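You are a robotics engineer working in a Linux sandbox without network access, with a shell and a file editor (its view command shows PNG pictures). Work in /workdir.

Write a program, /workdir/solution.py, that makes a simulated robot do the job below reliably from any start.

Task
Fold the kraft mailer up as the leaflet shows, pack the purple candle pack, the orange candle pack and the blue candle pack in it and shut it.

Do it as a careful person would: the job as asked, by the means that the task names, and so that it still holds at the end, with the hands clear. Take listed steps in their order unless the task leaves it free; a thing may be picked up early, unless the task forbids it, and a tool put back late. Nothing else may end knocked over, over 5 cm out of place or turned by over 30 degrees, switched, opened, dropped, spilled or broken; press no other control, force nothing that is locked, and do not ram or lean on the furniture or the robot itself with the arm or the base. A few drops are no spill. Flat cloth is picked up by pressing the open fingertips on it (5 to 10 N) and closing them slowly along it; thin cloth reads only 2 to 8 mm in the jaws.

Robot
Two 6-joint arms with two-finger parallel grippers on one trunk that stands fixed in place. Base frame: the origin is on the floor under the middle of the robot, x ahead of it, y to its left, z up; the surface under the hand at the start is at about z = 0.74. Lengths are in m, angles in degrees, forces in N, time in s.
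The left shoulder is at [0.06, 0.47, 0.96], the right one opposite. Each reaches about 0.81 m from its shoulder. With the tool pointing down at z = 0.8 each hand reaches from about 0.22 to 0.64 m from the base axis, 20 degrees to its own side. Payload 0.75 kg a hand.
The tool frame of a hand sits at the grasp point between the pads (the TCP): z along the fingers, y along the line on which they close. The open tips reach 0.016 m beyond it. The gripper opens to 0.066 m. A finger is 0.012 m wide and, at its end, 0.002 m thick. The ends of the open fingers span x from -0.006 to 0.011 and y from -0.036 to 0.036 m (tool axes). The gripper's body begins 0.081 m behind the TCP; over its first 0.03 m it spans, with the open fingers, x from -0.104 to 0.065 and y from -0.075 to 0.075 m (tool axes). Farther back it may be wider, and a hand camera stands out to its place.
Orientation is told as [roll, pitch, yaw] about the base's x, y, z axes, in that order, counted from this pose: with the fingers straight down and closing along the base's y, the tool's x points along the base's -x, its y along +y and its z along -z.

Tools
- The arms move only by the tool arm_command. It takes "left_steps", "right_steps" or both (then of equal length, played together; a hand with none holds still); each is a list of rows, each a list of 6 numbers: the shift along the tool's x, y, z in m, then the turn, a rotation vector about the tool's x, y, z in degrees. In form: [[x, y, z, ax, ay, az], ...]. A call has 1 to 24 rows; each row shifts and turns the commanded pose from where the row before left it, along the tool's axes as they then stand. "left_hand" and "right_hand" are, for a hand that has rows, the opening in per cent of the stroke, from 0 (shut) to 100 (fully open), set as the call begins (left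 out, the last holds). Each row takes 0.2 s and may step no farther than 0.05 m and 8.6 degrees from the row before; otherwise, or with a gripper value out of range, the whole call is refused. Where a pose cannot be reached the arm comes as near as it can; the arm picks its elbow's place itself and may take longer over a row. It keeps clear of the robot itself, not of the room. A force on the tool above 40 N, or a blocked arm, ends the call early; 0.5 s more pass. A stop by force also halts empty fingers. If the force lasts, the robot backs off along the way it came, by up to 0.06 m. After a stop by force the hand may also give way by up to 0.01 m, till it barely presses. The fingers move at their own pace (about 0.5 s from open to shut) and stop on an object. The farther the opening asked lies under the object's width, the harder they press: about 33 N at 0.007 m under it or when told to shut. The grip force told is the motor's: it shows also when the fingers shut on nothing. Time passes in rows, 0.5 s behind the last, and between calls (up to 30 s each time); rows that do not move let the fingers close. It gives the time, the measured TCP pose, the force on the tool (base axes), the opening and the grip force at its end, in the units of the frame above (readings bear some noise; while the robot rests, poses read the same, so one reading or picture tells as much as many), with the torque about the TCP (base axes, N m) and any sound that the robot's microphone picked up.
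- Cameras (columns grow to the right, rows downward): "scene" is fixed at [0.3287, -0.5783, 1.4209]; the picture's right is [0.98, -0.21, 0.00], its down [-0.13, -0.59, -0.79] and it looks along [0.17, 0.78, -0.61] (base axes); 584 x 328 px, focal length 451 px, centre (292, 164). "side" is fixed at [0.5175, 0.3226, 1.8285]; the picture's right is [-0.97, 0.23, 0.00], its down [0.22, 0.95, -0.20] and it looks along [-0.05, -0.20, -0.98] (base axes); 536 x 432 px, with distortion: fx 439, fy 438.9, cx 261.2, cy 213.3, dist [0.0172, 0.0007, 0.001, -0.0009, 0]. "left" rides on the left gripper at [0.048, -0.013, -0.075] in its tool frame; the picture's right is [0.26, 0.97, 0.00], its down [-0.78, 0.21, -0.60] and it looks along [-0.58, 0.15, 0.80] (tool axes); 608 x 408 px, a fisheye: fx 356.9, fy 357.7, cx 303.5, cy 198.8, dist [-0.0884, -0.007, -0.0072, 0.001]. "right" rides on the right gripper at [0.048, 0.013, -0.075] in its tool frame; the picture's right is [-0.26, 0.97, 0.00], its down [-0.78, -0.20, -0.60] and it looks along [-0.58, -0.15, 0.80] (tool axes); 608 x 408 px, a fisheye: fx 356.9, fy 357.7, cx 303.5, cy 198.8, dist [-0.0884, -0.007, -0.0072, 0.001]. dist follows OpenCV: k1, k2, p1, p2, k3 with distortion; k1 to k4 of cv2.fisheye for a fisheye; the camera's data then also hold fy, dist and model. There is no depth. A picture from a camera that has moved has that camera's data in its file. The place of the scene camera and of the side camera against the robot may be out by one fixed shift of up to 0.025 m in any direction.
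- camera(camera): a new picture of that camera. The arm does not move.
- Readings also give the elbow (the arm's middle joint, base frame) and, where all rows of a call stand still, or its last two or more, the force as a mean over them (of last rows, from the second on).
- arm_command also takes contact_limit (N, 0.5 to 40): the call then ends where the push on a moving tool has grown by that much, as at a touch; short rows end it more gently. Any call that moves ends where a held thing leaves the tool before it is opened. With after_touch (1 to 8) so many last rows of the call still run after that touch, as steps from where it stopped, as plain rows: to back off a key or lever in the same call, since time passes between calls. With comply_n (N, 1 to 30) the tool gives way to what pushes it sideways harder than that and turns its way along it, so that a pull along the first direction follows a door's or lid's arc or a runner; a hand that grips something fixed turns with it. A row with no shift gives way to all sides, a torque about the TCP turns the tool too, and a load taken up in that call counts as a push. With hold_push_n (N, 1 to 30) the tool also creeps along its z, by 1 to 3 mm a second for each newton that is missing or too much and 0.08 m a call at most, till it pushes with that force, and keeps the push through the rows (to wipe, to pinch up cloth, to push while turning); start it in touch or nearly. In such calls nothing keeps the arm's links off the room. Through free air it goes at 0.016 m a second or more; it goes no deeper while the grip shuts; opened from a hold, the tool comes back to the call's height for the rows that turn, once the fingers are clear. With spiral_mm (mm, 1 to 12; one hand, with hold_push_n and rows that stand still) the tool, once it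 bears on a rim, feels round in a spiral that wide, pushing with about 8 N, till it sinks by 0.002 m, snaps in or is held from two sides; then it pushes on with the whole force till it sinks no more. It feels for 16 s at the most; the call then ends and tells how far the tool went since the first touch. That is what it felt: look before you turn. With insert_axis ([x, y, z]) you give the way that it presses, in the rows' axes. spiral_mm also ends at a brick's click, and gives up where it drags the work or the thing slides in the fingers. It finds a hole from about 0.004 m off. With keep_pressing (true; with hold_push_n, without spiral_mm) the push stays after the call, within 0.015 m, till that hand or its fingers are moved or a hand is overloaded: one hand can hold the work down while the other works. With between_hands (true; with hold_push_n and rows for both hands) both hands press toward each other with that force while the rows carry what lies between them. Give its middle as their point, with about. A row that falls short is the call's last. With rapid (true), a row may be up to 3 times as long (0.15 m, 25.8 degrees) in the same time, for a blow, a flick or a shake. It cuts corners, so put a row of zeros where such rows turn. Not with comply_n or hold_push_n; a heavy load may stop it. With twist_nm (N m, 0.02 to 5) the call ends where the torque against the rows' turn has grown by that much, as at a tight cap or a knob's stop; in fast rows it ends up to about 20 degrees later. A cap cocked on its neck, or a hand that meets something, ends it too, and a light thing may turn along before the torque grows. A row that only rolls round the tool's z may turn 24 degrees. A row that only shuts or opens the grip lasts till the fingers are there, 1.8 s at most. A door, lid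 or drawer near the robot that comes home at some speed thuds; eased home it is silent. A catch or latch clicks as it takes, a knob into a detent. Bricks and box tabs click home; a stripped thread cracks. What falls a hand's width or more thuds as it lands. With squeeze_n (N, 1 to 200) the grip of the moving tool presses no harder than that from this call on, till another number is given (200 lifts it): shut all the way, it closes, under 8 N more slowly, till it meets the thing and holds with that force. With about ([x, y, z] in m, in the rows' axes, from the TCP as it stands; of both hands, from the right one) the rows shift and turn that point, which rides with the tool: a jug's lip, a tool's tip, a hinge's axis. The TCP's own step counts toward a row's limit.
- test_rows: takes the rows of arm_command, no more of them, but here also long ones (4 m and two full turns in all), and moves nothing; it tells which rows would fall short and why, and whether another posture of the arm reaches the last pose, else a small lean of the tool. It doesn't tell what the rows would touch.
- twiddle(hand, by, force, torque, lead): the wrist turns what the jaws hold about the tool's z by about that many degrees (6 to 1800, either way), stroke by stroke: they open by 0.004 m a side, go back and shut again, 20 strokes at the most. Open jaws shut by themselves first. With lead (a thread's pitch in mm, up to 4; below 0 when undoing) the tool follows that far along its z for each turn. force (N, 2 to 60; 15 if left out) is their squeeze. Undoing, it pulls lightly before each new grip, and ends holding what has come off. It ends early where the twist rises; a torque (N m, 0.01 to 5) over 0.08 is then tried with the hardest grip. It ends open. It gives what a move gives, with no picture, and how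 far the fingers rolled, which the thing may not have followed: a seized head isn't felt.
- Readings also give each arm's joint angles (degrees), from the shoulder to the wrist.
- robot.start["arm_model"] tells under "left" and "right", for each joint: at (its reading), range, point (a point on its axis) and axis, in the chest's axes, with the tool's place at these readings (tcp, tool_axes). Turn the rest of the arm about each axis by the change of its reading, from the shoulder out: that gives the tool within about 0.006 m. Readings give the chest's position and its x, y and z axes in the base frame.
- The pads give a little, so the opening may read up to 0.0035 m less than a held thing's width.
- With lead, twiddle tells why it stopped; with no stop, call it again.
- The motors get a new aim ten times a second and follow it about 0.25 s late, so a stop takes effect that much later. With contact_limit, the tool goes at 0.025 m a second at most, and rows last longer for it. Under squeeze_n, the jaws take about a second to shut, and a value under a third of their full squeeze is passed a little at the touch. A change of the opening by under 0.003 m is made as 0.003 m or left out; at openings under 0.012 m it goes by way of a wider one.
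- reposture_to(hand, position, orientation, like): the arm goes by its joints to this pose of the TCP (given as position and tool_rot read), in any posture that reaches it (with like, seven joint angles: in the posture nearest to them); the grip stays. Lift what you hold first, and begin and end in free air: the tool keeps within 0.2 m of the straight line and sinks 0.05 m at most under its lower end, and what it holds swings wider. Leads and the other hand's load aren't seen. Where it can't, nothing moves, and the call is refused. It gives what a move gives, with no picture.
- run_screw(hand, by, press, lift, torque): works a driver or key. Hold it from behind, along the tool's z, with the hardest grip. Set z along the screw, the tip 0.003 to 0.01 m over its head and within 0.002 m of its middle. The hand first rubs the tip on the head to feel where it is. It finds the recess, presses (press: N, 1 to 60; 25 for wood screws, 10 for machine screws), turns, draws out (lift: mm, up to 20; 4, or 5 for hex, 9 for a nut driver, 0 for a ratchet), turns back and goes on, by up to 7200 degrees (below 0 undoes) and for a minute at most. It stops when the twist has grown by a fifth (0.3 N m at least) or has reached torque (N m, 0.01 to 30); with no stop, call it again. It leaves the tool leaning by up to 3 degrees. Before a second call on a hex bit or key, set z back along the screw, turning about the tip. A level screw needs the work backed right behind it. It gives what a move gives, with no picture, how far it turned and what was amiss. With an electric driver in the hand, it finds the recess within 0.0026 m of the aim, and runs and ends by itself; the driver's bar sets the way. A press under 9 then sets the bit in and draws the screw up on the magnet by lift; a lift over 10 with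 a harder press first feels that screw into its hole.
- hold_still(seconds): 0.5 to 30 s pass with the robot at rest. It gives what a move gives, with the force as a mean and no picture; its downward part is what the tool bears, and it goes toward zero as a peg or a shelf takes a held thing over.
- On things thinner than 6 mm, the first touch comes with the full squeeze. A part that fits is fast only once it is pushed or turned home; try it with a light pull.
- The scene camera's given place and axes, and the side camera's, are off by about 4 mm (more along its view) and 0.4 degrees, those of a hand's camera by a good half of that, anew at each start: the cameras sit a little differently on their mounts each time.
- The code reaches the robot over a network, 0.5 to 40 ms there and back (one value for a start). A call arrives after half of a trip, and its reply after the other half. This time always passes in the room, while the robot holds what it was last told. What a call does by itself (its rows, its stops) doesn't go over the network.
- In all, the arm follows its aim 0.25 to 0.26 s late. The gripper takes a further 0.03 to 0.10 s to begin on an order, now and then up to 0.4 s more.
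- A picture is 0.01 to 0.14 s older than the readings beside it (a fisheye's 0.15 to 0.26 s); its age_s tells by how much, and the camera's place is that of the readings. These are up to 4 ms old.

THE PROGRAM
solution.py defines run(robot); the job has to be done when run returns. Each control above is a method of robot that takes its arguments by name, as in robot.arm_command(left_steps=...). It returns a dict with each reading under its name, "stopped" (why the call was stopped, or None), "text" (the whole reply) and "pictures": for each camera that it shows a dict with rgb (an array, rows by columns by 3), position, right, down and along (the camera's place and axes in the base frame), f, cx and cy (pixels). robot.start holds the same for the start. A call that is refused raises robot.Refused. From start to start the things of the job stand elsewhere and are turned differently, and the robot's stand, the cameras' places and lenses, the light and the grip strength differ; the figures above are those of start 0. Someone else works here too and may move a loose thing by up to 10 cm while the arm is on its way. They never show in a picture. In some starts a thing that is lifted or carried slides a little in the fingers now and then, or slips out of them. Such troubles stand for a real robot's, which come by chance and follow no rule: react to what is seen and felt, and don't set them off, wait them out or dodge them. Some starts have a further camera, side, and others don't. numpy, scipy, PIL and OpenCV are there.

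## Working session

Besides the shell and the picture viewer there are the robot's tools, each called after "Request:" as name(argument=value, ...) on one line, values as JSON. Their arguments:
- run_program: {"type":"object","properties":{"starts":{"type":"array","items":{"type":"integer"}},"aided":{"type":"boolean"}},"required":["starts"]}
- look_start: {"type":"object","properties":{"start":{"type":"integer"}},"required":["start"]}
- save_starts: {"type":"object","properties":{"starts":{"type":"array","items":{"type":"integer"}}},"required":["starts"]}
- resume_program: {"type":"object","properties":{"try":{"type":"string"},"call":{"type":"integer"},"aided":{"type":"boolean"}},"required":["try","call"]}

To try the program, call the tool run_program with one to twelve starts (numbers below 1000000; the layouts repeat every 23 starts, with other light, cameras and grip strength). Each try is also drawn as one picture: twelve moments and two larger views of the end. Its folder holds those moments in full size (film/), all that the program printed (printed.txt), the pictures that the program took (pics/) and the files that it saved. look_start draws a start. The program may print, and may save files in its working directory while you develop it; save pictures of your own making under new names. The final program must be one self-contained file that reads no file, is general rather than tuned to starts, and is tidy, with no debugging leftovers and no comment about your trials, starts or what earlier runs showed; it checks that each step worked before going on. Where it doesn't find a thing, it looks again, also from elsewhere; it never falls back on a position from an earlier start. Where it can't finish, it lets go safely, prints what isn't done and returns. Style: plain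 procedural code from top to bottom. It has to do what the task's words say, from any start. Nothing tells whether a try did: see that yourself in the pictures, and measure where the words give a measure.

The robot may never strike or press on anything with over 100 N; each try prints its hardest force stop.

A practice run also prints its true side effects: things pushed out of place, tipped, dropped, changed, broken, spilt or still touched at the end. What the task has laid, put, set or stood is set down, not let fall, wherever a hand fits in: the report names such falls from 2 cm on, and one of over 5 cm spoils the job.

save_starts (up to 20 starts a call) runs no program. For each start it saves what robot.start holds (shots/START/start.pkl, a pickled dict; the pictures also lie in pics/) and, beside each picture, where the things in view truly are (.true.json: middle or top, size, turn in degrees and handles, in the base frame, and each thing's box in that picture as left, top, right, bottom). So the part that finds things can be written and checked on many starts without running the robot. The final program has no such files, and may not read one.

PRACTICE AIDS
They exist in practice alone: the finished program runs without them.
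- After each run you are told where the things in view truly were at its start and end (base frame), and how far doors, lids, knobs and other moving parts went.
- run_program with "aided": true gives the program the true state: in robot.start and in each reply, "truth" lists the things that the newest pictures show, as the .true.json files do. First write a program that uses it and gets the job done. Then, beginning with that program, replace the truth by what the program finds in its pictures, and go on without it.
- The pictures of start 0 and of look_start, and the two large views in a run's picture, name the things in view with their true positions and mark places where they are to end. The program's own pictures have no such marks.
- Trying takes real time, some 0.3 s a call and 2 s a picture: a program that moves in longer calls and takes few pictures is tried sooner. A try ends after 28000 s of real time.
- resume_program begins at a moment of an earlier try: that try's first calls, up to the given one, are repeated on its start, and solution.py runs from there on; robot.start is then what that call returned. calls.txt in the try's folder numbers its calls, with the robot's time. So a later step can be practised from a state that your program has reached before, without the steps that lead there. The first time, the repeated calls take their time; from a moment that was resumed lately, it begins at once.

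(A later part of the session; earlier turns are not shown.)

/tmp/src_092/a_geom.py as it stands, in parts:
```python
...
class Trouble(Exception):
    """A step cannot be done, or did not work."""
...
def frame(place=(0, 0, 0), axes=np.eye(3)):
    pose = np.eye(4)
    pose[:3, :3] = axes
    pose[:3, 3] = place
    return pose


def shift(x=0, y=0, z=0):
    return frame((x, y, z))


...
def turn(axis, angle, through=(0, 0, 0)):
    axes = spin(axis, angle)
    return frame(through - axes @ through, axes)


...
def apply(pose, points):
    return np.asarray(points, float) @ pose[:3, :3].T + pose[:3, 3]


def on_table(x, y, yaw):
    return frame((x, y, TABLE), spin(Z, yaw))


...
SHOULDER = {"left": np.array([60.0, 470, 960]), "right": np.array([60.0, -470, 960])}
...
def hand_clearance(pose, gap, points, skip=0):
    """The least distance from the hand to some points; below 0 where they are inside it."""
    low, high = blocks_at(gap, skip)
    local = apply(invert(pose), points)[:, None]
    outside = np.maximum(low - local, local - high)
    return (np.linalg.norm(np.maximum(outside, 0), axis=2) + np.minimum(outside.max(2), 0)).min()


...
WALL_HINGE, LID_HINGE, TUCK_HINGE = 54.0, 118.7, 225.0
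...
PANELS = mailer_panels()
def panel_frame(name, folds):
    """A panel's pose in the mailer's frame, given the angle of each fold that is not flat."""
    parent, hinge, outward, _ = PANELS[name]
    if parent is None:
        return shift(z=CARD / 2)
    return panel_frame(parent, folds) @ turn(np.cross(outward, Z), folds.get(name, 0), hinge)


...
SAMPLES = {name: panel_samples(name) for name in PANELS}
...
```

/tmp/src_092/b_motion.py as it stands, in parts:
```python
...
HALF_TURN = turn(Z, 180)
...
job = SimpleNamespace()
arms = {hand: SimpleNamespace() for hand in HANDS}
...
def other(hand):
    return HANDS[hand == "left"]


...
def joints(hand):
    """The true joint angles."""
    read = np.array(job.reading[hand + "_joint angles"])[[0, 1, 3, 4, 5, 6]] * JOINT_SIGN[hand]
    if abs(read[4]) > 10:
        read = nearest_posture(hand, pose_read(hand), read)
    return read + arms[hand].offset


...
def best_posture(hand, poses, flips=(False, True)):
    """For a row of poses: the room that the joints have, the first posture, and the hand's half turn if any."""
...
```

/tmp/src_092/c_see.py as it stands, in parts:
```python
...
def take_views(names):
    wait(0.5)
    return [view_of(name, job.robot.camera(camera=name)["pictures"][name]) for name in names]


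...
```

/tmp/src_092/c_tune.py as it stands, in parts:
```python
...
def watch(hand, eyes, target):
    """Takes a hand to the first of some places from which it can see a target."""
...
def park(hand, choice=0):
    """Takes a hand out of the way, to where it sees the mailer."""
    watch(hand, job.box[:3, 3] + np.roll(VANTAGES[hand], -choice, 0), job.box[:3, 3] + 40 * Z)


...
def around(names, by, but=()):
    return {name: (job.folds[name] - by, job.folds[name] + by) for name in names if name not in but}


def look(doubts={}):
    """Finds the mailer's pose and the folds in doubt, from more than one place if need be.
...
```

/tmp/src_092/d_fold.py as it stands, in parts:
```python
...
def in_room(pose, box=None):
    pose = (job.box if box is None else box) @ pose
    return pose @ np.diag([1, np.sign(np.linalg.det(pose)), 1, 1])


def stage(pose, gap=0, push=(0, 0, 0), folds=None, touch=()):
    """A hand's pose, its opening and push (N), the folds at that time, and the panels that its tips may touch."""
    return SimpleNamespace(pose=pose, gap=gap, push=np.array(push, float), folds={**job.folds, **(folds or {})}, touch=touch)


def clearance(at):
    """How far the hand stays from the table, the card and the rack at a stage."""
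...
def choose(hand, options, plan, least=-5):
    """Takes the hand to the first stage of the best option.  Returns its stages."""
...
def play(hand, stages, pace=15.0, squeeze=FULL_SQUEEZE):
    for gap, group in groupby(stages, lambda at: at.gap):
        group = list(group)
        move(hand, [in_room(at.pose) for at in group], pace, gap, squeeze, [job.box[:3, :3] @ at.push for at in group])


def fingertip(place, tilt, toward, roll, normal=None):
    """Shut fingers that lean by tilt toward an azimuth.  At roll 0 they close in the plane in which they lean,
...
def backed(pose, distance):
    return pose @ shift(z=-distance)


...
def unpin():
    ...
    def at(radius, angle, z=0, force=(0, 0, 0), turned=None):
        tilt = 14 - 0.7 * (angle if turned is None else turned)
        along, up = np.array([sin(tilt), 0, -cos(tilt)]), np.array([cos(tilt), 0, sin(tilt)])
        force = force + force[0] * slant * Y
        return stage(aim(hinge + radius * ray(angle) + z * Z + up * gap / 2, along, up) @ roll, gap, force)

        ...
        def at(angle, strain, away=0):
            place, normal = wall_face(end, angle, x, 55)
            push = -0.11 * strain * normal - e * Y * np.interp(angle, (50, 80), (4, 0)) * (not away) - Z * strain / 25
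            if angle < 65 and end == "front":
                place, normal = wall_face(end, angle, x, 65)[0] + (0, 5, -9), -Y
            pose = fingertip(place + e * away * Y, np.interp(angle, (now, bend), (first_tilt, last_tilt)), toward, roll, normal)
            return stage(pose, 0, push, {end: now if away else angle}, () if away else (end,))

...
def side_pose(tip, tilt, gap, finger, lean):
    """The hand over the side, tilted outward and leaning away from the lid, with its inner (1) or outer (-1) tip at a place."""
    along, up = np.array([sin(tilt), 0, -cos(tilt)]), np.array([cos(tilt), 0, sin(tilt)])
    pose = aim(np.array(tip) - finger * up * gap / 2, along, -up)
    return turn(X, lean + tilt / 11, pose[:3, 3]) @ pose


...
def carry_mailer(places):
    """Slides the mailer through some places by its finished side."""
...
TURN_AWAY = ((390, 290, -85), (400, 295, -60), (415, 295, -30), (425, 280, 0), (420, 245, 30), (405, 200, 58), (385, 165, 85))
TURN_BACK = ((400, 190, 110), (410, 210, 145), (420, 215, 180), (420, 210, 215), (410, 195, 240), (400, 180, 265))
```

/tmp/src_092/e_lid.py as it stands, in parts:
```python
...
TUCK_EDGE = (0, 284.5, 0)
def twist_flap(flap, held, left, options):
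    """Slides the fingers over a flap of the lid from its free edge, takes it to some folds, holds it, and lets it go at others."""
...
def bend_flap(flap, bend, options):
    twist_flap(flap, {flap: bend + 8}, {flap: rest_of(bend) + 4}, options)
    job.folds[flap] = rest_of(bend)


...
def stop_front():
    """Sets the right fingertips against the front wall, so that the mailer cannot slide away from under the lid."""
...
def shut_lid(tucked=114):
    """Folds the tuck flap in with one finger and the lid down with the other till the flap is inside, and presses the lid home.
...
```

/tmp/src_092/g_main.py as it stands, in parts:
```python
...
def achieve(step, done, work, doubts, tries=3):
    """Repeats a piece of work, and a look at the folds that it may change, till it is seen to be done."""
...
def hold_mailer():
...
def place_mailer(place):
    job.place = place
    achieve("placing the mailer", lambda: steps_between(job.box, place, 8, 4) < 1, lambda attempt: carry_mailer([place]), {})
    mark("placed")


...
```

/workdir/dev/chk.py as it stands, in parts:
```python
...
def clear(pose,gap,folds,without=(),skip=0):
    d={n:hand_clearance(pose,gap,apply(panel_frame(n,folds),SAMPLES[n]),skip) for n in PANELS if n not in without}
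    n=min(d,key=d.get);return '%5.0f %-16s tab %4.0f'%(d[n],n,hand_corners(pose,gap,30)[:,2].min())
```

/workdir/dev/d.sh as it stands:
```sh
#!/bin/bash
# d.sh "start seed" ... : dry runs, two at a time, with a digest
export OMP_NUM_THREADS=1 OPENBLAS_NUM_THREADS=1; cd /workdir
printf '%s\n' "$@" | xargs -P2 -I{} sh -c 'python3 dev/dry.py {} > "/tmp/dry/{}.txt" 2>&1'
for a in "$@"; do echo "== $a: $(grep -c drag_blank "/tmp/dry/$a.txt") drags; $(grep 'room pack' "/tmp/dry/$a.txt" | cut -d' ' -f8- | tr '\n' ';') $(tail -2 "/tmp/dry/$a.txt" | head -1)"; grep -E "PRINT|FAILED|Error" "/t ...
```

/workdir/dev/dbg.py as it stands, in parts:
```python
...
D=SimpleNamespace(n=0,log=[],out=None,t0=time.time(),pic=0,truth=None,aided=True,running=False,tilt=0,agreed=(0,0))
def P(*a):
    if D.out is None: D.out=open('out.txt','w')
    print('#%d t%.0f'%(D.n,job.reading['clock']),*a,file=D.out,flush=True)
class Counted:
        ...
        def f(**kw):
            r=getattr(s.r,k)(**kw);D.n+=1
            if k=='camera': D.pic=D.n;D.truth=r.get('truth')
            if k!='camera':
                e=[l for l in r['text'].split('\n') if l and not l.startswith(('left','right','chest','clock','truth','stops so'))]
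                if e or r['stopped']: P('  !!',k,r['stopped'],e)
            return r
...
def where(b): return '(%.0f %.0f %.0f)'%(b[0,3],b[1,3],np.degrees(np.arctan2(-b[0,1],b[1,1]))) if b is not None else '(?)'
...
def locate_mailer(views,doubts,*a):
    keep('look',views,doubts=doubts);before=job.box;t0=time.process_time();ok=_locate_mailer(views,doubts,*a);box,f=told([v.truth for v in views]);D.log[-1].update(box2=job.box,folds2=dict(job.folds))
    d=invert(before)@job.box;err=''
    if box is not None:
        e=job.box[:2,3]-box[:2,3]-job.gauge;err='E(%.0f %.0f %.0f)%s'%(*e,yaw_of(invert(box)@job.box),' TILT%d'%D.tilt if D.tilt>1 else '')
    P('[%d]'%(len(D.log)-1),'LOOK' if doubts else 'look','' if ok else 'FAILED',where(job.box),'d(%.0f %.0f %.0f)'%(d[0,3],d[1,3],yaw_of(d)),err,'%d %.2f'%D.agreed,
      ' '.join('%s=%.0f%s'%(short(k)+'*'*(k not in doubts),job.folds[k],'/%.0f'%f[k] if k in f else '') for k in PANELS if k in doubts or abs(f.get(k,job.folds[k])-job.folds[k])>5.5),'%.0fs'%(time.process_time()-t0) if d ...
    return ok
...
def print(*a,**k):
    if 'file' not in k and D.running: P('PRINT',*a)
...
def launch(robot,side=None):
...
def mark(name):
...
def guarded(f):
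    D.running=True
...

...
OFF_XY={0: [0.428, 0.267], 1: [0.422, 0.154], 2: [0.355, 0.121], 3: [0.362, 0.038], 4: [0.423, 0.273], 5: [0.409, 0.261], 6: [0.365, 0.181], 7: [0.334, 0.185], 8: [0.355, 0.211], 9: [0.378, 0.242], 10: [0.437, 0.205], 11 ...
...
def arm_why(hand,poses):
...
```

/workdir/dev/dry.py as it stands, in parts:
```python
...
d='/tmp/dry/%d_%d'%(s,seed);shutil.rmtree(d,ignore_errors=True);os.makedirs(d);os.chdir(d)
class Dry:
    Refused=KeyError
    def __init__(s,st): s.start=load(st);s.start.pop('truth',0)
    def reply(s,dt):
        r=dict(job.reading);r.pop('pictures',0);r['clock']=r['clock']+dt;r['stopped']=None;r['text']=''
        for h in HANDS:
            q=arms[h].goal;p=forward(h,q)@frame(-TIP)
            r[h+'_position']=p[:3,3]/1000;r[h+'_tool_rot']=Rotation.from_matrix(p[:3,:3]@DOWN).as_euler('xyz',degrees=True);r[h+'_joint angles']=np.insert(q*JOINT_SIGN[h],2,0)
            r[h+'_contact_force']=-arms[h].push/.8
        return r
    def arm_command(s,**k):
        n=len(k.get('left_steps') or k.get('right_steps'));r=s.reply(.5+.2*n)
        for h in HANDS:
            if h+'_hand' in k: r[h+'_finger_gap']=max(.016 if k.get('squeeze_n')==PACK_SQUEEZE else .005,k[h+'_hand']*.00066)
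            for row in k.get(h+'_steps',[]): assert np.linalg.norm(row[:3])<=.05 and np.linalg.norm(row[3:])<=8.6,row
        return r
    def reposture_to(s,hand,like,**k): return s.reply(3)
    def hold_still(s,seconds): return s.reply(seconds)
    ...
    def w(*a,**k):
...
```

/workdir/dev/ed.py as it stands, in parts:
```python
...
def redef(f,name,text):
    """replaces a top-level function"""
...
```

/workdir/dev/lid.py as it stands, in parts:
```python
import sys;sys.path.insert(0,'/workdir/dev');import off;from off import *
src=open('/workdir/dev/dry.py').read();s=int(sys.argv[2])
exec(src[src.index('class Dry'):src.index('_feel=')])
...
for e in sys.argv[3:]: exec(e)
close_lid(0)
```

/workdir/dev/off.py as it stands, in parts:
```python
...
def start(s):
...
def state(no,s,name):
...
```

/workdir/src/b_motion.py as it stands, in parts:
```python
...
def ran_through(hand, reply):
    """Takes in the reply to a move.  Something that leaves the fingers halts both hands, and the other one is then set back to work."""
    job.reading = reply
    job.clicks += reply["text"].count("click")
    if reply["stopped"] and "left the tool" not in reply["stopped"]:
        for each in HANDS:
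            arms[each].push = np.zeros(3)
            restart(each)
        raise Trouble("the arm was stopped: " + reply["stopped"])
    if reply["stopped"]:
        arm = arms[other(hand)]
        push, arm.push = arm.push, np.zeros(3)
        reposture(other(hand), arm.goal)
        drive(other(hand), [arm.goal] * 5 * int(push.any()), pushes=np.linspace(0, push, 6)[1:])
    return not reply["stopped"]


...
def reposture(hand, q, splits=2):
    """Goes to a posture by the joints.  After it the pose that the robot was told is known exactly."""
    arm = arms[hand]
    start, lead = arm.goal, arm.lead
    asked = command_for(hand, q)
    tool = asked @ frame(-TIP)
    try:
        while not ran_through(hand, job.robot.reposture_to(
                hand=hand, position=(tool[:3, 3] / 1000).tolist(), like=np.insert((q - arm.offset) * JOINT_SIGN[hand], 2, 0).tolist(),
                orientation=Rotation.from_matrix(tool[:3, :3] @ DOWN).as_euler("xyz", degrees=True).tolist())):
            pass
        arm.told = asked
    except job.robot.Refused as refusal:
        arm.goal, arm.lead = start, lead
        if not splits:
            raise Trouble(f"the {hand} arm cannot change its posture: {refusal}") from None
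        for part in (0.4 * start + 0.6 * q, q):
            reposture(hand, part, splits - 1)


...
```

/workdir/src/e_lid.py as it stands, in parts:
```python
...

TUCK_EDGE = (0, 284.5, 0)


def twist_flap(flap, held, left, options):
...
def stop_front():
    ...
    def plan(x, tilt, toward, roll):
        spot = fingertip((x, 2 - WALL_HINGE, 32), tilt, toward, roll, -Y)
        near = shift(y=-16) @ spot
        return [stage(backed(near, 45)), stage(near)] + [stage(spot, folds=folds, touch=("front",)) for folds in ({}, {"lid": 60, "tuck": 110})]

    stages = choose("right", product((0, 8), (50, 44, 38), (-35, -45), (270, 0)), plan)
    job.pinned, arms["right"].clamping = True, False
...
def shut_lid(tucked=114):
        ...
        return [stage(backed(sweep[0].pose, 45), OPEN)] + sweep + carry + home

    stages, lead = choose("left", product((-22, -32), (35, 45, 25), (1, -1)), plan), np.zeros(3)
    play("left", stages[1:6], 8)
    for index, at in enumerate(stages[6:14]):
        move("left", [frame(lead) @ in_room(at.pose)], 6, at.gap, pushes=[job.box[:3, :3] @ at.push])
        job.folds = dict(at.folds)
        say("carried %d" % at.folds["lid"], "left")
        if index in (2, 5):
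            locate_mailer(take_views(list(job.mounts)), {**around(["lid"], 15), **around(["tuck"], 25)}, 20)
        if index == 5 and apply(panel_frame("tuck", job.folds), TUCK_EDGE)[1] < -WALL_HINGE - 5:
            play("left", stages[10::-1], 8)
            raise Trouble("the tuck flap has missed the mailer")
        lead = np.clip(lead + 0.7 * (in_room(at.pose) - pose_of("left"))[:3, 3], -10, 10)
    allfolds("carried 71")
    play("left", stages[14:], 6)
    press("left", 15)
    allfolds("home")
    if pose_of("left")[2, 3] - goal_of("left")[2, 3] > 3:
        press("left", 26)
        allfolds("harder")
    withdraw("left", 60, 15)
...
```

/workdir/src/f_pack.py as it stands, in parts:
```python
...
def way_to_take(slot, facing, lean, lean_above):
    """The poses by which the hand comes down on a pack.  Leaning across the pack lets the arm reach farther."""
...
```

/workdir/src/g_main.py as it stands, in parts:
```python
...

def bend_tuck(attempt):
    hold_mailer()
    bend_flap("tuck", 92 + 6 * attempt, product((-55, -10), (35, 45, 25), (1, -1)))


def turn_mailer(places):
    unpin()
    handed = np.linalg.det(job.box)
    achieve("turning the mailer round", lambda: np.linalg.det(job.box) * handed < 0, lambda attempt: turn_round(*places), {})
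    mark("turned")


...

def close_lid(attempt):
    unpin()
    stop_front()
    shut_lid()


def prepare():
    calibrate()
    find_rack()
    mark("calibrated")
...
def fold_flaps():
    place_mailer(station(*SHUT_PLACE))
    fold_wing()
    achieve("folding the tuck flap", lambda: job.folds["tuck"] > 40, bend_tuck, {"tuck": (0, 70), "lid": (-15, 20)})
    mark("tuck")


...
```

```bash
cd /workdir; cat > /tmp/t4.py <<'E'
import sys;sys.path.insert(0,'/workdir/dev');import off;from off import *
start(17);state(92,41,'tuck')
steps=((3,48),(7,45),(8,67),(12,82),(18,98),(25,110),(33,114),(42,114),(15,50),(20,70),(25,85),(30,100),(30,60),(40,80))
print(steps)
for x,tilt,toward,roll in ((8,44,-45,270),(0,38,-45,0),(8,38,-45,0),(0,50,-35,0),(8,50,-45,270),(8,50,-35,270),(16,50,-45,270),(16,44,-45,270),(8,44,-55,270),(0,44,-55,270)):
    spot = fingertip((x, 2 - WALL_HINGE, 32), tilt, toward, roll, -Y)
    print((x,tilt,toward,roll),[round(hand_clearance(spot,0,apply(panel_frame('tuck',{**job.folds,'lid':a,'tuck':t}),SAMPLES['tuck']))) for a,t in steps],'card %.0f'%clearance(stage(spot,touch=('front',))),
      ['%.0f'%best_posture('right',[in_room(p,on_table(*b)) for p in (backed(shift(y=-16)@spot,45),shift(y=-16)@spot,spot)],(False,))[0] for b in ((405,160,-94),(398,160,-94),(390,159,-93),(412,160,-94),(405,175,-94),(405,160,-90),(405,160,-98))])
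E
OMP_NUM_THREADS=1 python3 /tmp/t4.py
```

```text
((3, 48), (7, 45), (8, 67), (12, 82), (18, 98), (25, 110), (33, 114), (42, 114), (15, 50), (20, 70), (25, 85), (30, 100), (30, 60), (40, 80))
(8, 44, -45, 270) [54, 47, 26, 21, 31, 20, 11, 8, 21, 9, 18, 13, 1, 2] card 3 ['10', '8', '1', '10', '8', '10', '9']
(0, 38, -45, 0) [70, 63, 41, 22, 11, 11, 11, 6, 37, 10, -1, 3, -5, -5] card 2 ['7', '8', '4', '7', '2', '10', '5']
(8, 38, -45, 0) [70, 63, 41, 22, 11, 17, 16, 7, 37, 10, 0, 9, -6, -1] card 1 ['10', '10', '4', '9', '5', '12', '7']
(0, 50, -35, 0) [84, 77, 54, 34, 22, 20, 14, 9, 51, 23, 7, 14, 4, 1] card 2 ['12', '5', '0', '13', '10', '14', '5']
(8, 50, -45, 270) [64, 56, 37, 30, 37, 29, 20, 15, 31, 17, 24, 23, 6, 11] card 5 ['-inf', '-inf', '-inf', '1', '-inf', '1', '-inf']
(8, 50, -35, 270) [60, 53, 32, 26, 31, 21, 9, 4, 27, 13, 18, 16, 1, 7] card 2 ['10', '5', '-inf', '14', '10', '10', '4']
(16, 50, -45, 270) [64, 56, 37, 30, 37, 34, 25, 16, 30, 17, 24, 27, 6, 11] card 3 ['-inf', '-inf', '-inf', '1', '-inf', '1', '-inf']
(16, 44, -45, 270) [54, 47, 26, 21, 31, 25, 16, 12, 21, 9, 18, 18, 1, 3] card 4 ['10', '7', '1', '10', '10', '10', '9']
(8, 44, -55, 270) [57, 49, 28, 23, 35, 31, 24, 17, 23, 12, 23, 22, 3, 8] card 5 ['4', '-inf', '-inf', '7', '3', '8', '1']
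(0, 44, -55, 270) [57, 49, 28, 23, 35, 27, 21, 17, 23, 12, 23, 18, 4, 5] card 5 ['5', '-inf', '-inf', '4', '-inf', '8', '1']
```

```bash
cd /workdir; export OMP_NUM_THREADS=1; sed -n '/^def carry_mailer/,/^def turn_round/p' src/d_fold.py; cat > /tmp/t5.py <<'E'
import sys;sys.path.insert(0,'/workdir/dev');import off;from off import *
src=open('/workdir/dev/dry.py').read();s=41
exec(src[src.index('class Dry'):src.index('_feel=')])
off.still_there=lambda:True;D.aided=False;off.say=lambda *a:0;off.snap=lambda *a:0
opts=[]
off.note_option=lambda o,a,b: opts.append((o,round(a),round(b) if b>-99 else None))
def T(name,f,*a):
    opts.clear()
    try: f(*a);r='ok'
    except Trouble as e: r=str(e)
    good=[o for o in opts if o[2] is not None]
    print('  ',name,r,max(good,key=lambda o:min(o[1],o[2]-4)) if good else None)
for lid,tuck in ((12,40),(22,30),(32,-10),(42,-10),(55,-8)):
    state(92,41,'tuck');job.robot=Dry(18);job.place=job.box;off.note_option=lambda o,a,b: opts.append((o,round(a),round(b) if b>-99 else None))
    print(lid,tuck);unpin();park('right');job.folds.update(lid=lid,tuck=tuck)
    T('carry',carry_mailer,[on_table(405,165,-94)]);park('right')
    T('hold',hold_mailer)
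    keep=dict(job.folds)
    T('twist',bend_flap,'tuck',92,product((-55,-10),(35,45,25),(1,-1)));job.folds=dict(keep);park('left')
    T('reopen',twist_flap,'tuck',{'lid':-18,'tuck':-12},{'lid':8,'tuck':0},product((-55,-10),(35,45,25),(1,-1)))
E
python3 /tmp/t5.py
```

```text
def carry_mailer(places):
    """Slides the mailer through some places by its finished side."""
    watch("right", [places[-1][:3, 3] + (x, -370, 280) for x in (-40, 20)], places[-1][:3, 3])
    for lean, roll in ((6, 180), (12, 180), (16, 0)):
        grasp = side_pose((-100, -16, 40), 0, 0, 0, lean) @ turn(Z, roll)
        poses = [in_room(backed(grasp, 60))] + [in_room(grasp, box) for box in [job.box] + places]
        if best_posture("left", poses, (False,))[0] > 0:
            break
    reach("left", poses, 34, (False,))
    if not still_there():
        raise Trouble("the mailer has moved")
    move("left", [in_room(grasp)], 15)
    if grip("left", 0) < 4:
        raise Trouble("the fingers missed the side")
    say("carrying", "left")
    move("left", poses[2:], 22)
    job.box = job.place = places[-1]
    grip("left", 34)
    withdraw("left", 60)


def turn_round(*places):
12 40
   carry ok None
   hold ok ((45, 44), 0, 19)
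   twist ok ((-10, 35, -1), -1, 3)
   reopen ok ((-55, 35, 1), 8, 20)
22 30
   carry ok None
   hold ok ((30, 56), -4, 17)
   twist ok ((-55, 45, 1), -5, 15)
   reopen ok ((-55, 35, 1), 8, 20)
32 -10
   carry ok None
   hold ok ((45, 44), -4, 19)
   twist ok ((-55, 45, 1), -5, 5)
   reopen ok ((-55, 35, 1), 8, 20)
42 -10
   carry ok None
   hold the right hand finds no room to work None
   twist the left hand finds no room to work None
   reopen ok ((-55, 35, 1), 8, 20)
55 -8
   carry ok None
   hold ok ((45, 50), -5, 20)
   twist the left hand finds no room to work None
   reopen ok ((-55, 35, 1), 8, 20)
```

```bash
cd /workdir; export OMP_NUM_THREADS=1; cat > /tmp/p2.py <<'E'
import sys;sys.path.insert(0,'/workdir/dev');from ed import *
sub('b','''    if reply["stopped"]:
        arm = arms[other(hand)]
''','''    if reply["stopped"]:
        arms[hand].goal, arm = joints(hand), arms[other(hand)]
''')
sub('b','''        arm.told = asked
    except job.robot.Refused''','''        arm.told, arm.goal = asked, q
    except job.robot.Refused''')
sub('e','''        return [stage(backed(near, 45)), stage(near)] + [stage(spot, folds=folds, touch=("front",)) for folds in ({}, {"lid": 60, "tuck": 110})]

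    stages = choose("right", product((0, 8), (50, 44, 38), (-35, -45), (270, 0)), plan)''','''        passing = ({}, {"lid": 27, "tuck": 82}, {"lid": 60, "tuck": 110})
        return [stage(backed(near, 45)), stage(near)] + [stage(spot, folds=folds, touch=("front",)) for folds in passing]

    stages = choose("right", product((8, 0), (50, 44, 38), (-35, -45), (270, 0)), plan)''')
sub('e','''        if index in (2, 5):
            locate_mailer(take_views(list(job.mounts)), {**around(["lid"], 15), **around(["tuck"], 25)}, 20)
        if index == 5 and apply(panel_frame("tuck", job.folds), TUCK_EDGE)[1] < -WALL_HINGE - 5:
            play("left", stages[10::-1], 8)
            raise Trouble("the tuck flap has missed the mailer")
''','''        if index in (0, 2, 5):
            locate_mailer(take_views(list(job.mounts)), {**around(["lid"], 22), **around(["tuck"], 25)}, 20)
        outside = index == 5 and apply(panel_frame("tuck", job.folds), TUCK_EDGE)[1] < -WALL_HINGE - 5
        if outside or job.folds["lid"] > at.folds["lid"] + 13:
            play("left", stages[5 + index::-1], 8)
            raise Trouble("the tuck flap has missed the mailer")
''')
redef('g','bend_tuck','''
def reopen_lid(attempt):
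    hold_mailer()
    twist_flap("tuck", {"lid": -18 - 4 * attempt, "tuck": -10}, {"lid": 8, "tuck": 0}, TUCK_GRASPS)


def bend_tuck(attempt):
    hold_mailer()
    bend_flap("tuck", 92 + 4 * attempt, TUCK_GRASPS)


def fold_tuck():
    doubts = {"tuck": (-20, 70), "lid": (-15, 35)}
    achieve("standing the lid up", lambda: job.folds["lid"] < 15 or job.folds["tuck"] > 40, reopen_lid, doubts)
    achieve("folding the tuck flap", lambda: job.folds["tuck"] > 40, bend_tuck, doubts)
''')
sub('e','TUCK_EDGE = (0, 284.5, 0)\n','TUCK_EDGE = (0, 284.5, 0)\nTUCK_GRASPS = list(product((-55, -10), (35, 45, 25), (1, -1)))\n')
sub('g','''    achieve("folding the tuck flap", lambda: job.folds["tuck"] > 40, bend_tuck, {"tuck": (0, 70), "lid": (-15, 20)})
    mark("tuck")''','''    fold_tuck()
    mark("tuck")''')
redef('g','close_lid','''
def close_lid(attempt):
    fold_tuck()
    unpin()
    look(around(["tuck"], 12))
    place_mailer(job.place)
    stop_front()
    shut_lid()
''')
E
python3 /tmp/p2.py; cat dev/e32.py; grep -n "def mark" -A10 dev/dbg.py; cat dev/mk.sh; grep -h -A1 "carried 61" runs/09[12]_start*/out.txt | grep -o "li=[^ ]* tu=[^ ]*" | tr '\n' ';'
```

```text
def run(robot):
    launch(robot);guarded(do_job)
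88:def mark(name):
89-    while os.path.exists('mark_%s.pkl'%name): name+='2'
90-    pickle.dump(dict(log=D.log),open('log.pkl','wb'))
91-    st=dict(n=D.n,job={k:v for k,v in vars(job).items() if k not in('robot','reading')},arms={h:vars(arms[h]) for h in HANDS},reading={k:v for k,v in job.reading.items() if k not in('pictures','truth')})
92-    pickle.dump(st,open('mark_%s.pkl'%name,'wb'));P('MARK',name)
93-def resume(robot,path=None):
94-    import glob
95-    if path is None:
96-        for path in sorted(glob.glob('/workdir/runs/*/mark_*.pkl'))[::-1]:
97-            r=pickle.load(open(path,'rb'))['reading']
98-            if abs(r['clock']-robot.start['clock'])<8 and np.allclose(r['left_position']+r['right_position'],robot.start['left_position']+robot.start['right_position'],atol=4e-4): break
#!/bin/bash
# mk.sh experiment.py : sources + aids + experiment -> solution.py
cd /workdir; cat src/[a-y]_*.py dev/dbg.py $1 > solution.py; python3 -c "import solution"
li=58/57 tu=123/125;li=58/56 tu=113/120;li=58/57 tu=113/120;li=56/53 tu=127/124;li=62/58 tu=115/117;li=58/56 tu=110/120;li=54/55 tu=112/125;li=57/55 tu=117/120;li=57/55 tu=119/122;li=60/61 tu=117/116;li=58/57 tu=115/114;li=59/59 tu=114/116;li=61/58 tu=113/115;li=60/58 tu=114/115;li=59/59 tu=107/112;li=58/57 tu=118/119;li=53/51 tu=119/128;li=81/81 tu=129/-25;li=79/82 tu=134/-17;li=61/60 tu=114/122;
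```

```bash
cd /workdir; export OMP_NUM_THREADS=1; grep -n "def launch" -A12 dev/dbg.py; cat > dev/e33.py <<'E'

def run(robot):
    global fold_tuck,best_way_to_take
    launch(robot)
    m=[t for t in robot.start['truth'] if t['name']=='kraft mailer'][0]['centre']
    s=min(OFF_XY,key=lambda k:np.hypot(OFF_XY[k][0]-m[0],OFF_XY[k][1]-m[1]))
    P('layout',s)
    if s in (10,13):
        real,left=fold_tuck,[2]
        def weak():
            left[0]-=1
            if left[0]==1:
                hold_mailer();bend_flap('tuck',{10:45,13:65}[s],TUCK_GRASPS);look({"tuck": (-20, 70), "lid": (-15, 35)})
            elif left[0]<0: real()
        fold_tuck=weak
    if s==12:
        def best_way_to_take(slot):
            ways=[way_to_take(slot,f,*l) for l in ((7,15),(-7,-15)) for f in (np.eye(4),HALF_TURN)]
            return min(ways,key=lambda w:np.linalg.norm(apply(w[0],(0,0,-218))-SHOULDER['right']))
    guarded(do_job)
E
python3 -c "
import sys;sys.path.insert(0,'dev');import off;print({k:np.round(v,3).tolist() for k,v in off.OFF_XY.items()})"; grep -n "room pack" dev/dry.py | head -3; dev/d.sh "14 1" "17 1" "14 2" "12 1"; grep -h "'pack'" "/tmp/dry/14 1.txt" | tail -10
```

```text
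80:def launch(robot,side=None):
81-    begin(Counted(robot));D.aided='truth' in robot.start;job.gauge=np.zeros(2)
82-    if side is None: side=int(1e4*robot.start['pictures']['scene']['position'][0])%2
83-    if not side: job.mounts.pop('side',0)
84-    P('cameras',list(job.mounts))
85-def say(tag,h,finger=0):
86-    Mi=invert(job.box);g=gap_of(h);a=apply(Mi@pose_of(h),(0,finger*g/2,0));d=apply(Mi@goal_of(h),(0,finger*g/2,0));i=lambda v:' '.join('%.0f'%x for x in v)
87-    P(tag,h[0],i(a),'| err',i(a-d),'| F',i(Mi[:3,:3]@job.reading[h+'_contact_force']),'| gap %.1f'%g,'q [',i(joints(h)))
88-def mark(name):
89-    while os.path.exists('mark_%s.pkl'%name): name+='2'
90-    pickle.dump(dict(log=D.log),open('log.pkl','wb'))
91-    st=dict(n=D.n,job={k:v for k,v in vars(job).items() if k not in('robot','reading')},arms={h:vars(arms[h]) for h in HANDS},reading={k:v for k,v in job.reading.items() if k not in('pictures','truth')})
92-    pickle.dump(st,open('mark_%s.pkl'%name,'wb'));P('MARK',name)
57:off.best_option=best_option;off.note_option=lambda o,a,b:P('   room pack %.0f %.0f'%(a,b)) if o=='pack' else D.seen.append((o,a,b));off.say=lambda *a:0
== 14 1: 5 drags;  #278 t683 real 53
#258 t627 PRINT Trouble with turning the mailer round: the left arm cannot reach.
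#276 t677 FAILED Trouble('turning the mailer round did not work') achieve:1960 < turn_mailer:2117 < fold_sides:2173 < do_job:2210
#278 t683 PRINT Stopped, because turning the mailer round did not work. Not done: folding the ears and sides in, folding the right wing, packing the candle packs, folding
== 17 1: 4 drags;  #612 t1403 real 100
#612 t1403 PRINT The mailer is folded, packed and shut.
== 14 2: 5 drags;  #605 t1411 real 96
#605 t1411 PRINT The mailer is folded, packed and shut.
== 12 1: 5 drags;  #596 t1373 real 90
#596 t1373 PRINT The mailer is folded, packed and shut.Traceback (most recent call last):
  File "<string>", line 2, in <module>
    import sys;sys.path.insert(0,'dev');import off;print({k:np.round(v,3).tolist() for k,v in off.OFF_XY.items()})
                                                            ^^
NameError: name 'np' is not defined
```

```bash
cd /workdir; export OMP_NUM_THREADS=1; tail -22 "/tmp/dry/14 1.txt" | cut -c1-180; sed -n '/^def turn_round/,$p' src/d_fold.py; grep -n "TURN_AWAY =\|TURN_BACK =" src/*.py; sed -n 1,75p dev/dry.py | cut -c1-220; grep -n "OFF_XY *=" dev/dbg.py | cut -c1-300
```

```text
#179 t446 pin (383 261 -100) 2s
#179 t446    room (54, 212):-5/14
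#186 t469 sweep_back_ear (386 259 -100) 3s
#188 t475    room (168, 15, 1):8/20
#197 t501 twist_flap (389 261 -102) 1s
#199 t507    room (14, 25, 10, -1):5/23
#209 t525 pinch_front_ear (388 264 -102) 3s
#211 t531 MARK ears
#212 t532    room (60, 56):8/7
#218 t546 clamp_front (389 268 -101) 1s
#218 t546    room (-22, 18, 0):-8/6
#243 t594 roll_side (387 270 -101) 2s
#243 t594    room (-16, 44, 200):7/47
#251 t612 press_side (390 271 -101) 1s
#253 t617 MARK side
#258 t627 PRINT Trouble with turning the mailer round: the left arm cannot reach.
#264 t642 PRINT Trouble with turning the mailer round: the left arm cannot reach.
#272 t665 PRINT Trouble with turning the mailer round: the left arm cannot reach.
#276 t677 FAILED Trouble('turning the mailer round did not work') achieve:1960 < turn_mailer:2117 < fold_sides:2173 < do_job:2210
#278 t683 PRINT Stopped, because turning the mailer round did not work. Not done: folding the ears and sides in, folding the right wing, packing the candle packs, folding the left 
#278 t683 real 53

def turn_round(*places):
    """Turns the mailer by half a turn through some places, and mirrors its frame."""
    mirror = np.diag([np.sign(np.linalg.det(job.box)), 1, 1, 1])
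    carry_mailer([on_table(*place) @ mirror for place in places])
    job.box = job.place = job.box @ np.diag([-1, 1, 1, 1])
    job.folds = {name: job.folds[name.replace("left", "right") if "left" in name else name.replace("right", "left")] for name in PANELS}


TURN_AWAY = ((390, 290, -85), (400, 295, -60), (415, 295, -30), (425, 280, 0), (420, 245, 30), (405, 200, 58), (385, 165, 85))
TURN_BACK = ((400, 190, 110), (410, 210, 145), (420, 215, 180), (420, 210, 215), (410, 195, 240), (400, 180, 265))
src/d_fold.py:539:TURN_AWAY = ((390, 290, -85), (400, 295, -60), (415, 295, -30), (425, 280, 0), (420, 245, 30), (405, 200, 58), (385, 165, 85))
src/d_fold.py:540:TURN_BACK = ((400, 190, 110), (410, 210, 145), (420, 215, 180), (420, 210, 215), (410, 195, 240), (400, 180, 265))
"""dry run of the planning: dry.py START SEED"""
import sys,os,shutil;sys.path.insert(0,'/workdir/dev');import off;from off import *
s=int(sys.argv[1]);seed=int(sys.argv[2]) if len(sys.argv)>2 else 0;rng=np.random.default_rng(seed+100*s);N=float(seed>0)
d='/tmp/dry/%d_%d'%(s,seed);shutil.rmtree(d,ignore_errors=True);os.makedirs(d);os.chdir(d)
class Dry:
    Refused=KeyError
    def __init__(s,st): s.start=load(st);s.start.pop('truth',0)
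    def reply(s,dt):
        r=dict(job.reading);r.pop('pictures',0);r['clock']=r['clock']+dt;r['stopped']=None;r['text']=''
        for h in HANDS:
            q=arms[h].goal;p=forward(h,q)@frame(-TIP)
            r[h+'_position']=p[:3,3]/1000;r[h+'_tool_rot']=Rotation.from_matrix(p[:3,:3]@DOWN).as_euler('xyz',degrees=True);r[h+'_joint angles']=np.insert(q*JOINT_SIGN[h],2,0)
            r[h+'_contact_force']=-arms[h].push/.8
        return r
    def arm_command(s,**k):
        n=len(k.get('left_steps') or k.get('right_steps'));r=s.reply(.5+.2*n)
        for h in HANDS:
            if h+'_hand' in k: r[h+'_finger_gap']=max(.016 if k.get('squeeze_n')==PACK_SQUEEZE else .005,k[h+'_hand']*.00066)
            for row in k.get(h+'_steps',[]): assert np.linalg.norm(row[:3])<=.05 and np.linalg.norm(row[3:])<=8.6,row
        return r
    def reposture_to(s,hand,like,**k): return s.reply(3)
    def hold_still(s,seconds): return s.reply(seconds)
_feel=feel_packs
def feel(x,f): _feel(x,f);P('felt');return job.laid
off.feel_packs=feel
def calibrate(): job.box=true_box(s);park('left');park('right')
def locate_rack(views,pose,span):
    return SimpleNamespace(pose=true_rack(s))
TYPICAL={'swing_front_wall':{'front':51,EAR:27},'swing_back_wall':{"back":76,"lid":1,WING:-2},'raise_edge':{},'sweep_back_ear':{}}
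def locate_mailer(views,doubts,*a):
    if doubts or D.moved:
        job.box=job.box@frame((*rng.normal(0,2.5*N,2),0),spin(Z,rng.normal(0,N)));D.moved=False
    for k in doubts: job.folds[k]+=rng.normal(0,1.5*N)
    return True
D.moved=False
def after(name,f):
    g=getattr(off,name)
    def w(*a,**k):
        t0=time.time();r=g(*a,**k);f(*a);D.moved=True;P(name,where(job.box),'%.0fs'%(time.time()-t0));return r
    setattr(off,name,w)
def dragged(by,askew): job.box=turn(Z,-np.clip(askew,-12,12)*min(1,np.linalg.norm(by)/170),apply(job.box,(0,20,0)))@job.box
after('drag_blank',dragged)
after('swing_front_wall',lambda:job.folds.update({'front':51,EAR:27}))
after('swing_back_wall',lambda:job.folds.update({"back":76,"lid":1,WING:-2}))
after('stop_front',lambda:0)
after('crease_wall',lambda end,*a:job.folds.update({end:92 if end=='back' else 87}))
for n in 'pin clamp_front raise_edge sweep_back_ear pinch_front_ear right_front_wall roll_side press_side carry_mailer twist_flap pinch_wing take_pack lay_pack shut_lid'.split(): after(n,lambda *a:0)
_best=best_option
def best_option(hand,options,plan,least):
    options=list(options);D.seen=[]
    try:
        r=_best(hand,options,plan,least);P('   room',*['%s:%.0f/%.0f'%x for x in D.seen if np.isfinite(x[2])][-1:]);return r
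    except Trouble:
        try: survey(hand,options,plan)
        except Trouble: pass
        raise Exception('no room')
off.best_option=best_option;off.note_option=lambda o,a,b:P('   room pack %.0f %.0f'%(a,b)) if o=='pack' else D.seen.append((o,a,b));off.say=lambda *a:0
off.rack_still_there=lambda:True;off.true_packs=lambda *a:0;off.calibrate=calibrate;off.locate_rack=locate_rack;off.locate_mailer=locate_mailer;off.take_views=lambda n:[0];off.agreement=lambda *a:(99,1);off.find_rack=off
for extra in sys.argv[3:]: exec(extra,vars(off))
launch(Dry(s));guarded(off.do_job);print(open(d+'/out.txt').read())
118:OFF_XY={0: [0.428, 0.267], 1: [0.422, 0.154], 2: [0.355, 0.121], 3: [0.362, 0.038], 4: [0.423, 0.273], 5: [0.409, 0.261], 6: [0.365, 0.181], 7: [0.334, 0.185], 8: [0.355, 0.211], 9: [0.378, 0.242], 10: [0.437, 0.205], 11: [0.357, 0.204], 12: [0.398, 0.108], 13: [0.425, 0.197], 14: [0.46, 0.298],
```

```bash
cd /workdir; export OMP_NUM_THREADS=1; sed -n '/^def side_pose/,/^$/p' src/d_fold.py; cat > /tmp/t6.py <<'E'
import sys;sys.path.insert(0,'/workdir/dev');import off;from off import *
start(14);state(92,37,'side');print(where(job.box))
places=[on_table(*p) for p in TURN_AWAY]
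src=open('/workdir/dev/dry.py').read();s=14
exec(src[src.index('class Dry'):src.index('_feel=')]);job.robot=Dry(14);D.aided=False;off.still_there=lambda:True
unpin();watch("right", [places[-1][:3, 3] + (x, -370, 280) for x in (-40, 20)], places[-1][:3, 3])
O=((6,180),(12,180),(16,0),(0,180),(20,180),(6,0),(24,0))
print(O)
for b in ((398,240,-94),(378,258,-98),(390,271,-101),(370,270,-101),(370,250,-104),(385,280,-104),(365,275,-95),(400,260,-106)):
    job.box=on_table(*b);row=[]
    for lean,roll in O:
        grasp = side_pose((-100, -16, 40), 0, 0, 0, lean) @ turn(Z, roll)
        poses = [in_room(backed(grasp, 60))] + [in_room(grasp, box) for box in [job.box] + places]
        row.append('%.0f'%best_posture("left", poses, (False,))[0]+' '+arm_why('left',poses).replace(' / ','/'))
    print(b);[print('    ',o,r) for o,r in zip(O,row) if o in O[:3] or not r.startswith('-inf')]
E
python3 /tmp/t6.py
```

```text
def side_pose(tip, tilt, gap, finger, lean):
    """The hand over the side, tilted outward and leaning away from the lid, with its inner (1) or outer (-1) tip at a place."""
    along, up = np.array([sin(tilt), 0, -cos(tilt)]), np.array([cos(tilt), 0, sin(tilt)])
    pose = aim(np.array(tip) - finger * up * gap / 2, along, -up)
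    return turn(X, lean + tilt / 11, pose[:3, 3]) @ pose

(366 249 -95)
((6, 180), (12, 180), (16, 0), (0, 180), (20, 180), (6, 0), (24, 0))
(398, 240, -94)
     (6, 180) 12 12 q6=159@0/-51 q6=-222@8
     (12, 180) 17 17 q2=53@8/-49 q6=-220@8
     (16, 0) -inf -48 q6=-219@8/-22 q4=-191@8
     (0, 180) 9 9 q6=162@0/-55 q6=-226@8
     (20, 180) 10 10 q2=60@8/-48 q6=-219@8
(378, 258, -98)
     (6, 180) 5 5 q6=166@0/-51 q6=-222@8
     (12, 180) 9 9 q6=162@0/-49 q6=-220@8
     (16, 0) -inf -48 q6=-219@8/-22 q4=-191@8
     (0, 180) 2 2 q6=169@0/-55 q6=-226@8
     (20, 180) 10 10 q2=60@8/-48 q6=-219@8
(390, 271, -101)
     (6, 180) -inf -3 q6=174@0/-51 q6=-222@8
     (12, 180) -inf -1 q6=172@0/-49 q6=-220@8
     (16, 0) -inf -48 q6=-219@8/-22 q4=-191@8
     (20, 180) 4 4 q6=167@0/-48 q6=-219@8
(370, 270, -101)
     (6, 180) -inf -1 q6=172@0/-51 q6=-222@8
     (12, 180) 1 1 q6=170@0/-49 q6=-220@8
     (16, 0) -inf -48 q6=-219@8/-22 q4=-191@8
     (20, 180) 7 7 q6=164@0/-48 q6=-219@8
(370, 250, -104)
     (6, 180) -inf -1 q6=172@0/-51 q6=-222@8
     (12, 180) 1 1 q6=170@0/-49 q6=-220@8
     (16, 0) -inf -48 q6=-219@8/-22 q4=-191@8
     (20, 180) 7 7 q6=164@0/-48 q6=-219@8
(385, 280, -104)
     (6, 180) -inf -8 q6=179@0/-51 q6=-222@8
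     (12, 180) -inf -8 q6=179@0/-49 q6=-220@8
     (16, 0) -inf -48 q6=-219@8/-22 q4=-191@8
(365, 275, -95)
     (6, 180) 6 6 q6=165@0/-51 q6=-222@8
     (12, 180) 11 11 q6=160@0/-49 q6=-220@8
     (16, 0) -inf -48 q6=-219@8/-22 q4=-191@8
     (0, 180) 4 4 q6=167@0/-55 q6=-226@8
     (20, 180) 10 10 q2=60@8/-48 q6=-219@8
(400, 260, -106)
     (6, 180) -inf -7 q6=178@0/-51 q6=-222@8
     (12, 180) -inf -7 q6=178@0/-49 q6=-220@8
     (16, 0) -inf -48 q6=-219@8/-22 q4=-191@8
```

```bash
cd /workdir; export OMP_NUM_THREADS=1; cat > /tmp/p3.py <<'E'
import sys;sys.path.insert(0,'/workdir/dev');from ed import *
redef('d','turn_round','''
def turn_round(places, regrip):
    """Turns the mailer by half a turn through some places, and mirrors its frame.  A new grip at the first place spares the wrist."""
    way = [on_table(*place) @ np.diag([np.sign(np.linalg.det(job.box)), 1, 1, 1]) for place in places]
    if regrip:
        carry_mailer(way[:1])
    carry_mailer(way)
    job.box = job.place = job.box @ np.diag([-1, 1, 1, 1])
    job.folds = {name: job.folds[name.replace("left", "right") if "left" in name else name.replace("right", "left")] for name in PANELS}
''')
sub('g','lambda attempt: turn_round(*places), {})','lambda attempt: turn_round(places, attempt == 1), {})')
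E
python3 /tmp/p3.py; cat > /tmp/t6.py <<'E'
import sys;sys.path.insert(0,'/workdir/dev');import off;from off import *
src=open('/workdir/dev/dry.py').read();s=14
exec(src[src.index('class Dry'):src.index('_feel=')])
def rate(places):
    r=[]
    for lean,roll in ((6,180),(12,180),(16,0)):
        grasp = side_pose((-100, -16, 40), 0, 0, 0, lean) @ turn(Z, roll)
        r.append(best_posture("left",[in_room(backed(grasp, 60))] + [in_room(grasp, box) for box in [job.box] + places], (False,))[0])
    return '/'.join('%.0f'%v if v>-99 else '-' for v in r)
for mk,T in (('side',TURN_AWAY),('wing',TURN_BACK)):
    start(14);state(92,37,mk);print(mk,where(job.box));job.robot=Dry(14);D.aided=False;off.still_there=lambda:True
    b0=job.box;M=np.diag([np.sign(np.linalg.det(b0)),1,1,1]);places=[on_table(*p)@M for p in T]
    unpin();watch("right", [places[-1][:3, 3] + (x, -370, 280) for x in (-40, 20)], places[-1][:3, 3])
    for dx,dy,da in ((0,0,0),(20,20,-10),(20,-20,10),(-20,20,10),(-20,-20,-10),(20,20,10),(20,-20,-10),(30,30,-14)):
        job.box=shift(dx,dy)@turn(Z,da,b0[:3,3])@b0;print('  ',dx,dy,da,rate(places),'short',rate(places[:1]))
    job.box=places[0];print('   from first',rate(places))
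E
python3 /tmp/t6.py
```

```text
side (366 249 -95)
   0 0 0 11/17/- short 11/17/25
   20 20 -10 -/-/- short -/-/24
   20 -20 10 16/17/- short 16/26/26
   -20 20 10 16/17/- short 16/26/25
   -20 -20 -10 3/7/- short 3/7/23
   20 20 10 16/17/- short 16/26/26
   20 -20 -10 -/2/- short -/2/26
   30 30 -14 -/-/- short -/-/25
   from first 16/17/-
wing (380 162 87)
   0 0 0 -/-/12 short 41/38/12
   20 20 -10 -/-/2 short 37/33/2
   20 -20 10 -/-/21 short 40/37/21
   -20 20 10 -/-/18 short 46/44/18
   -20 -20 -10 -/-/7 short 39/36/7
   20 20 10 -/-/17 short 43/40/17
   20 -20 -10 -/-/6 short 34/30/6
   30 30 -14 -/-/- short 35/32/-
   from first -/-/26
```

```bash
cd /workdir; export OMP_NUM_THREADS=1; grep "OFF_XY *=" dev/dbg.py | cut -c300-700; sed -i "s/if o=='pack' else D.seen/if o[0]=='pack' else D.seen/; s/P('   room pack %.0f %.0f'%(a,b))/0/" dev/dry.py; dev/d.sh "14 1" "14 3"; dev/mk.sh dev/e33.py; rm -rf /tmp/src_093; cp -r src /tmp/src_093
```

```text
: [0.384, 0.218], 16: [0.347, 0.079], 17: [0.441, 0.218], 18: [0.335, 0.27], 19: [0.431, 0.234], 20: [0.415, 0.248], 21: [0.338, 0.256], 22: [0.385, 0.007]}
== 14 1: 5 drags;  #617 t1437 real 97
#258 t627 PRINT Trouble with turning the mailer round: the left arm cannot reach.
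#617 t1437 PRINT The mailer is folded, packed and shut.
== 14 3: 5 drags;  #596 t1373 real 95
#596 t1373 PRINT The mailer is folded, packed and shut.
```

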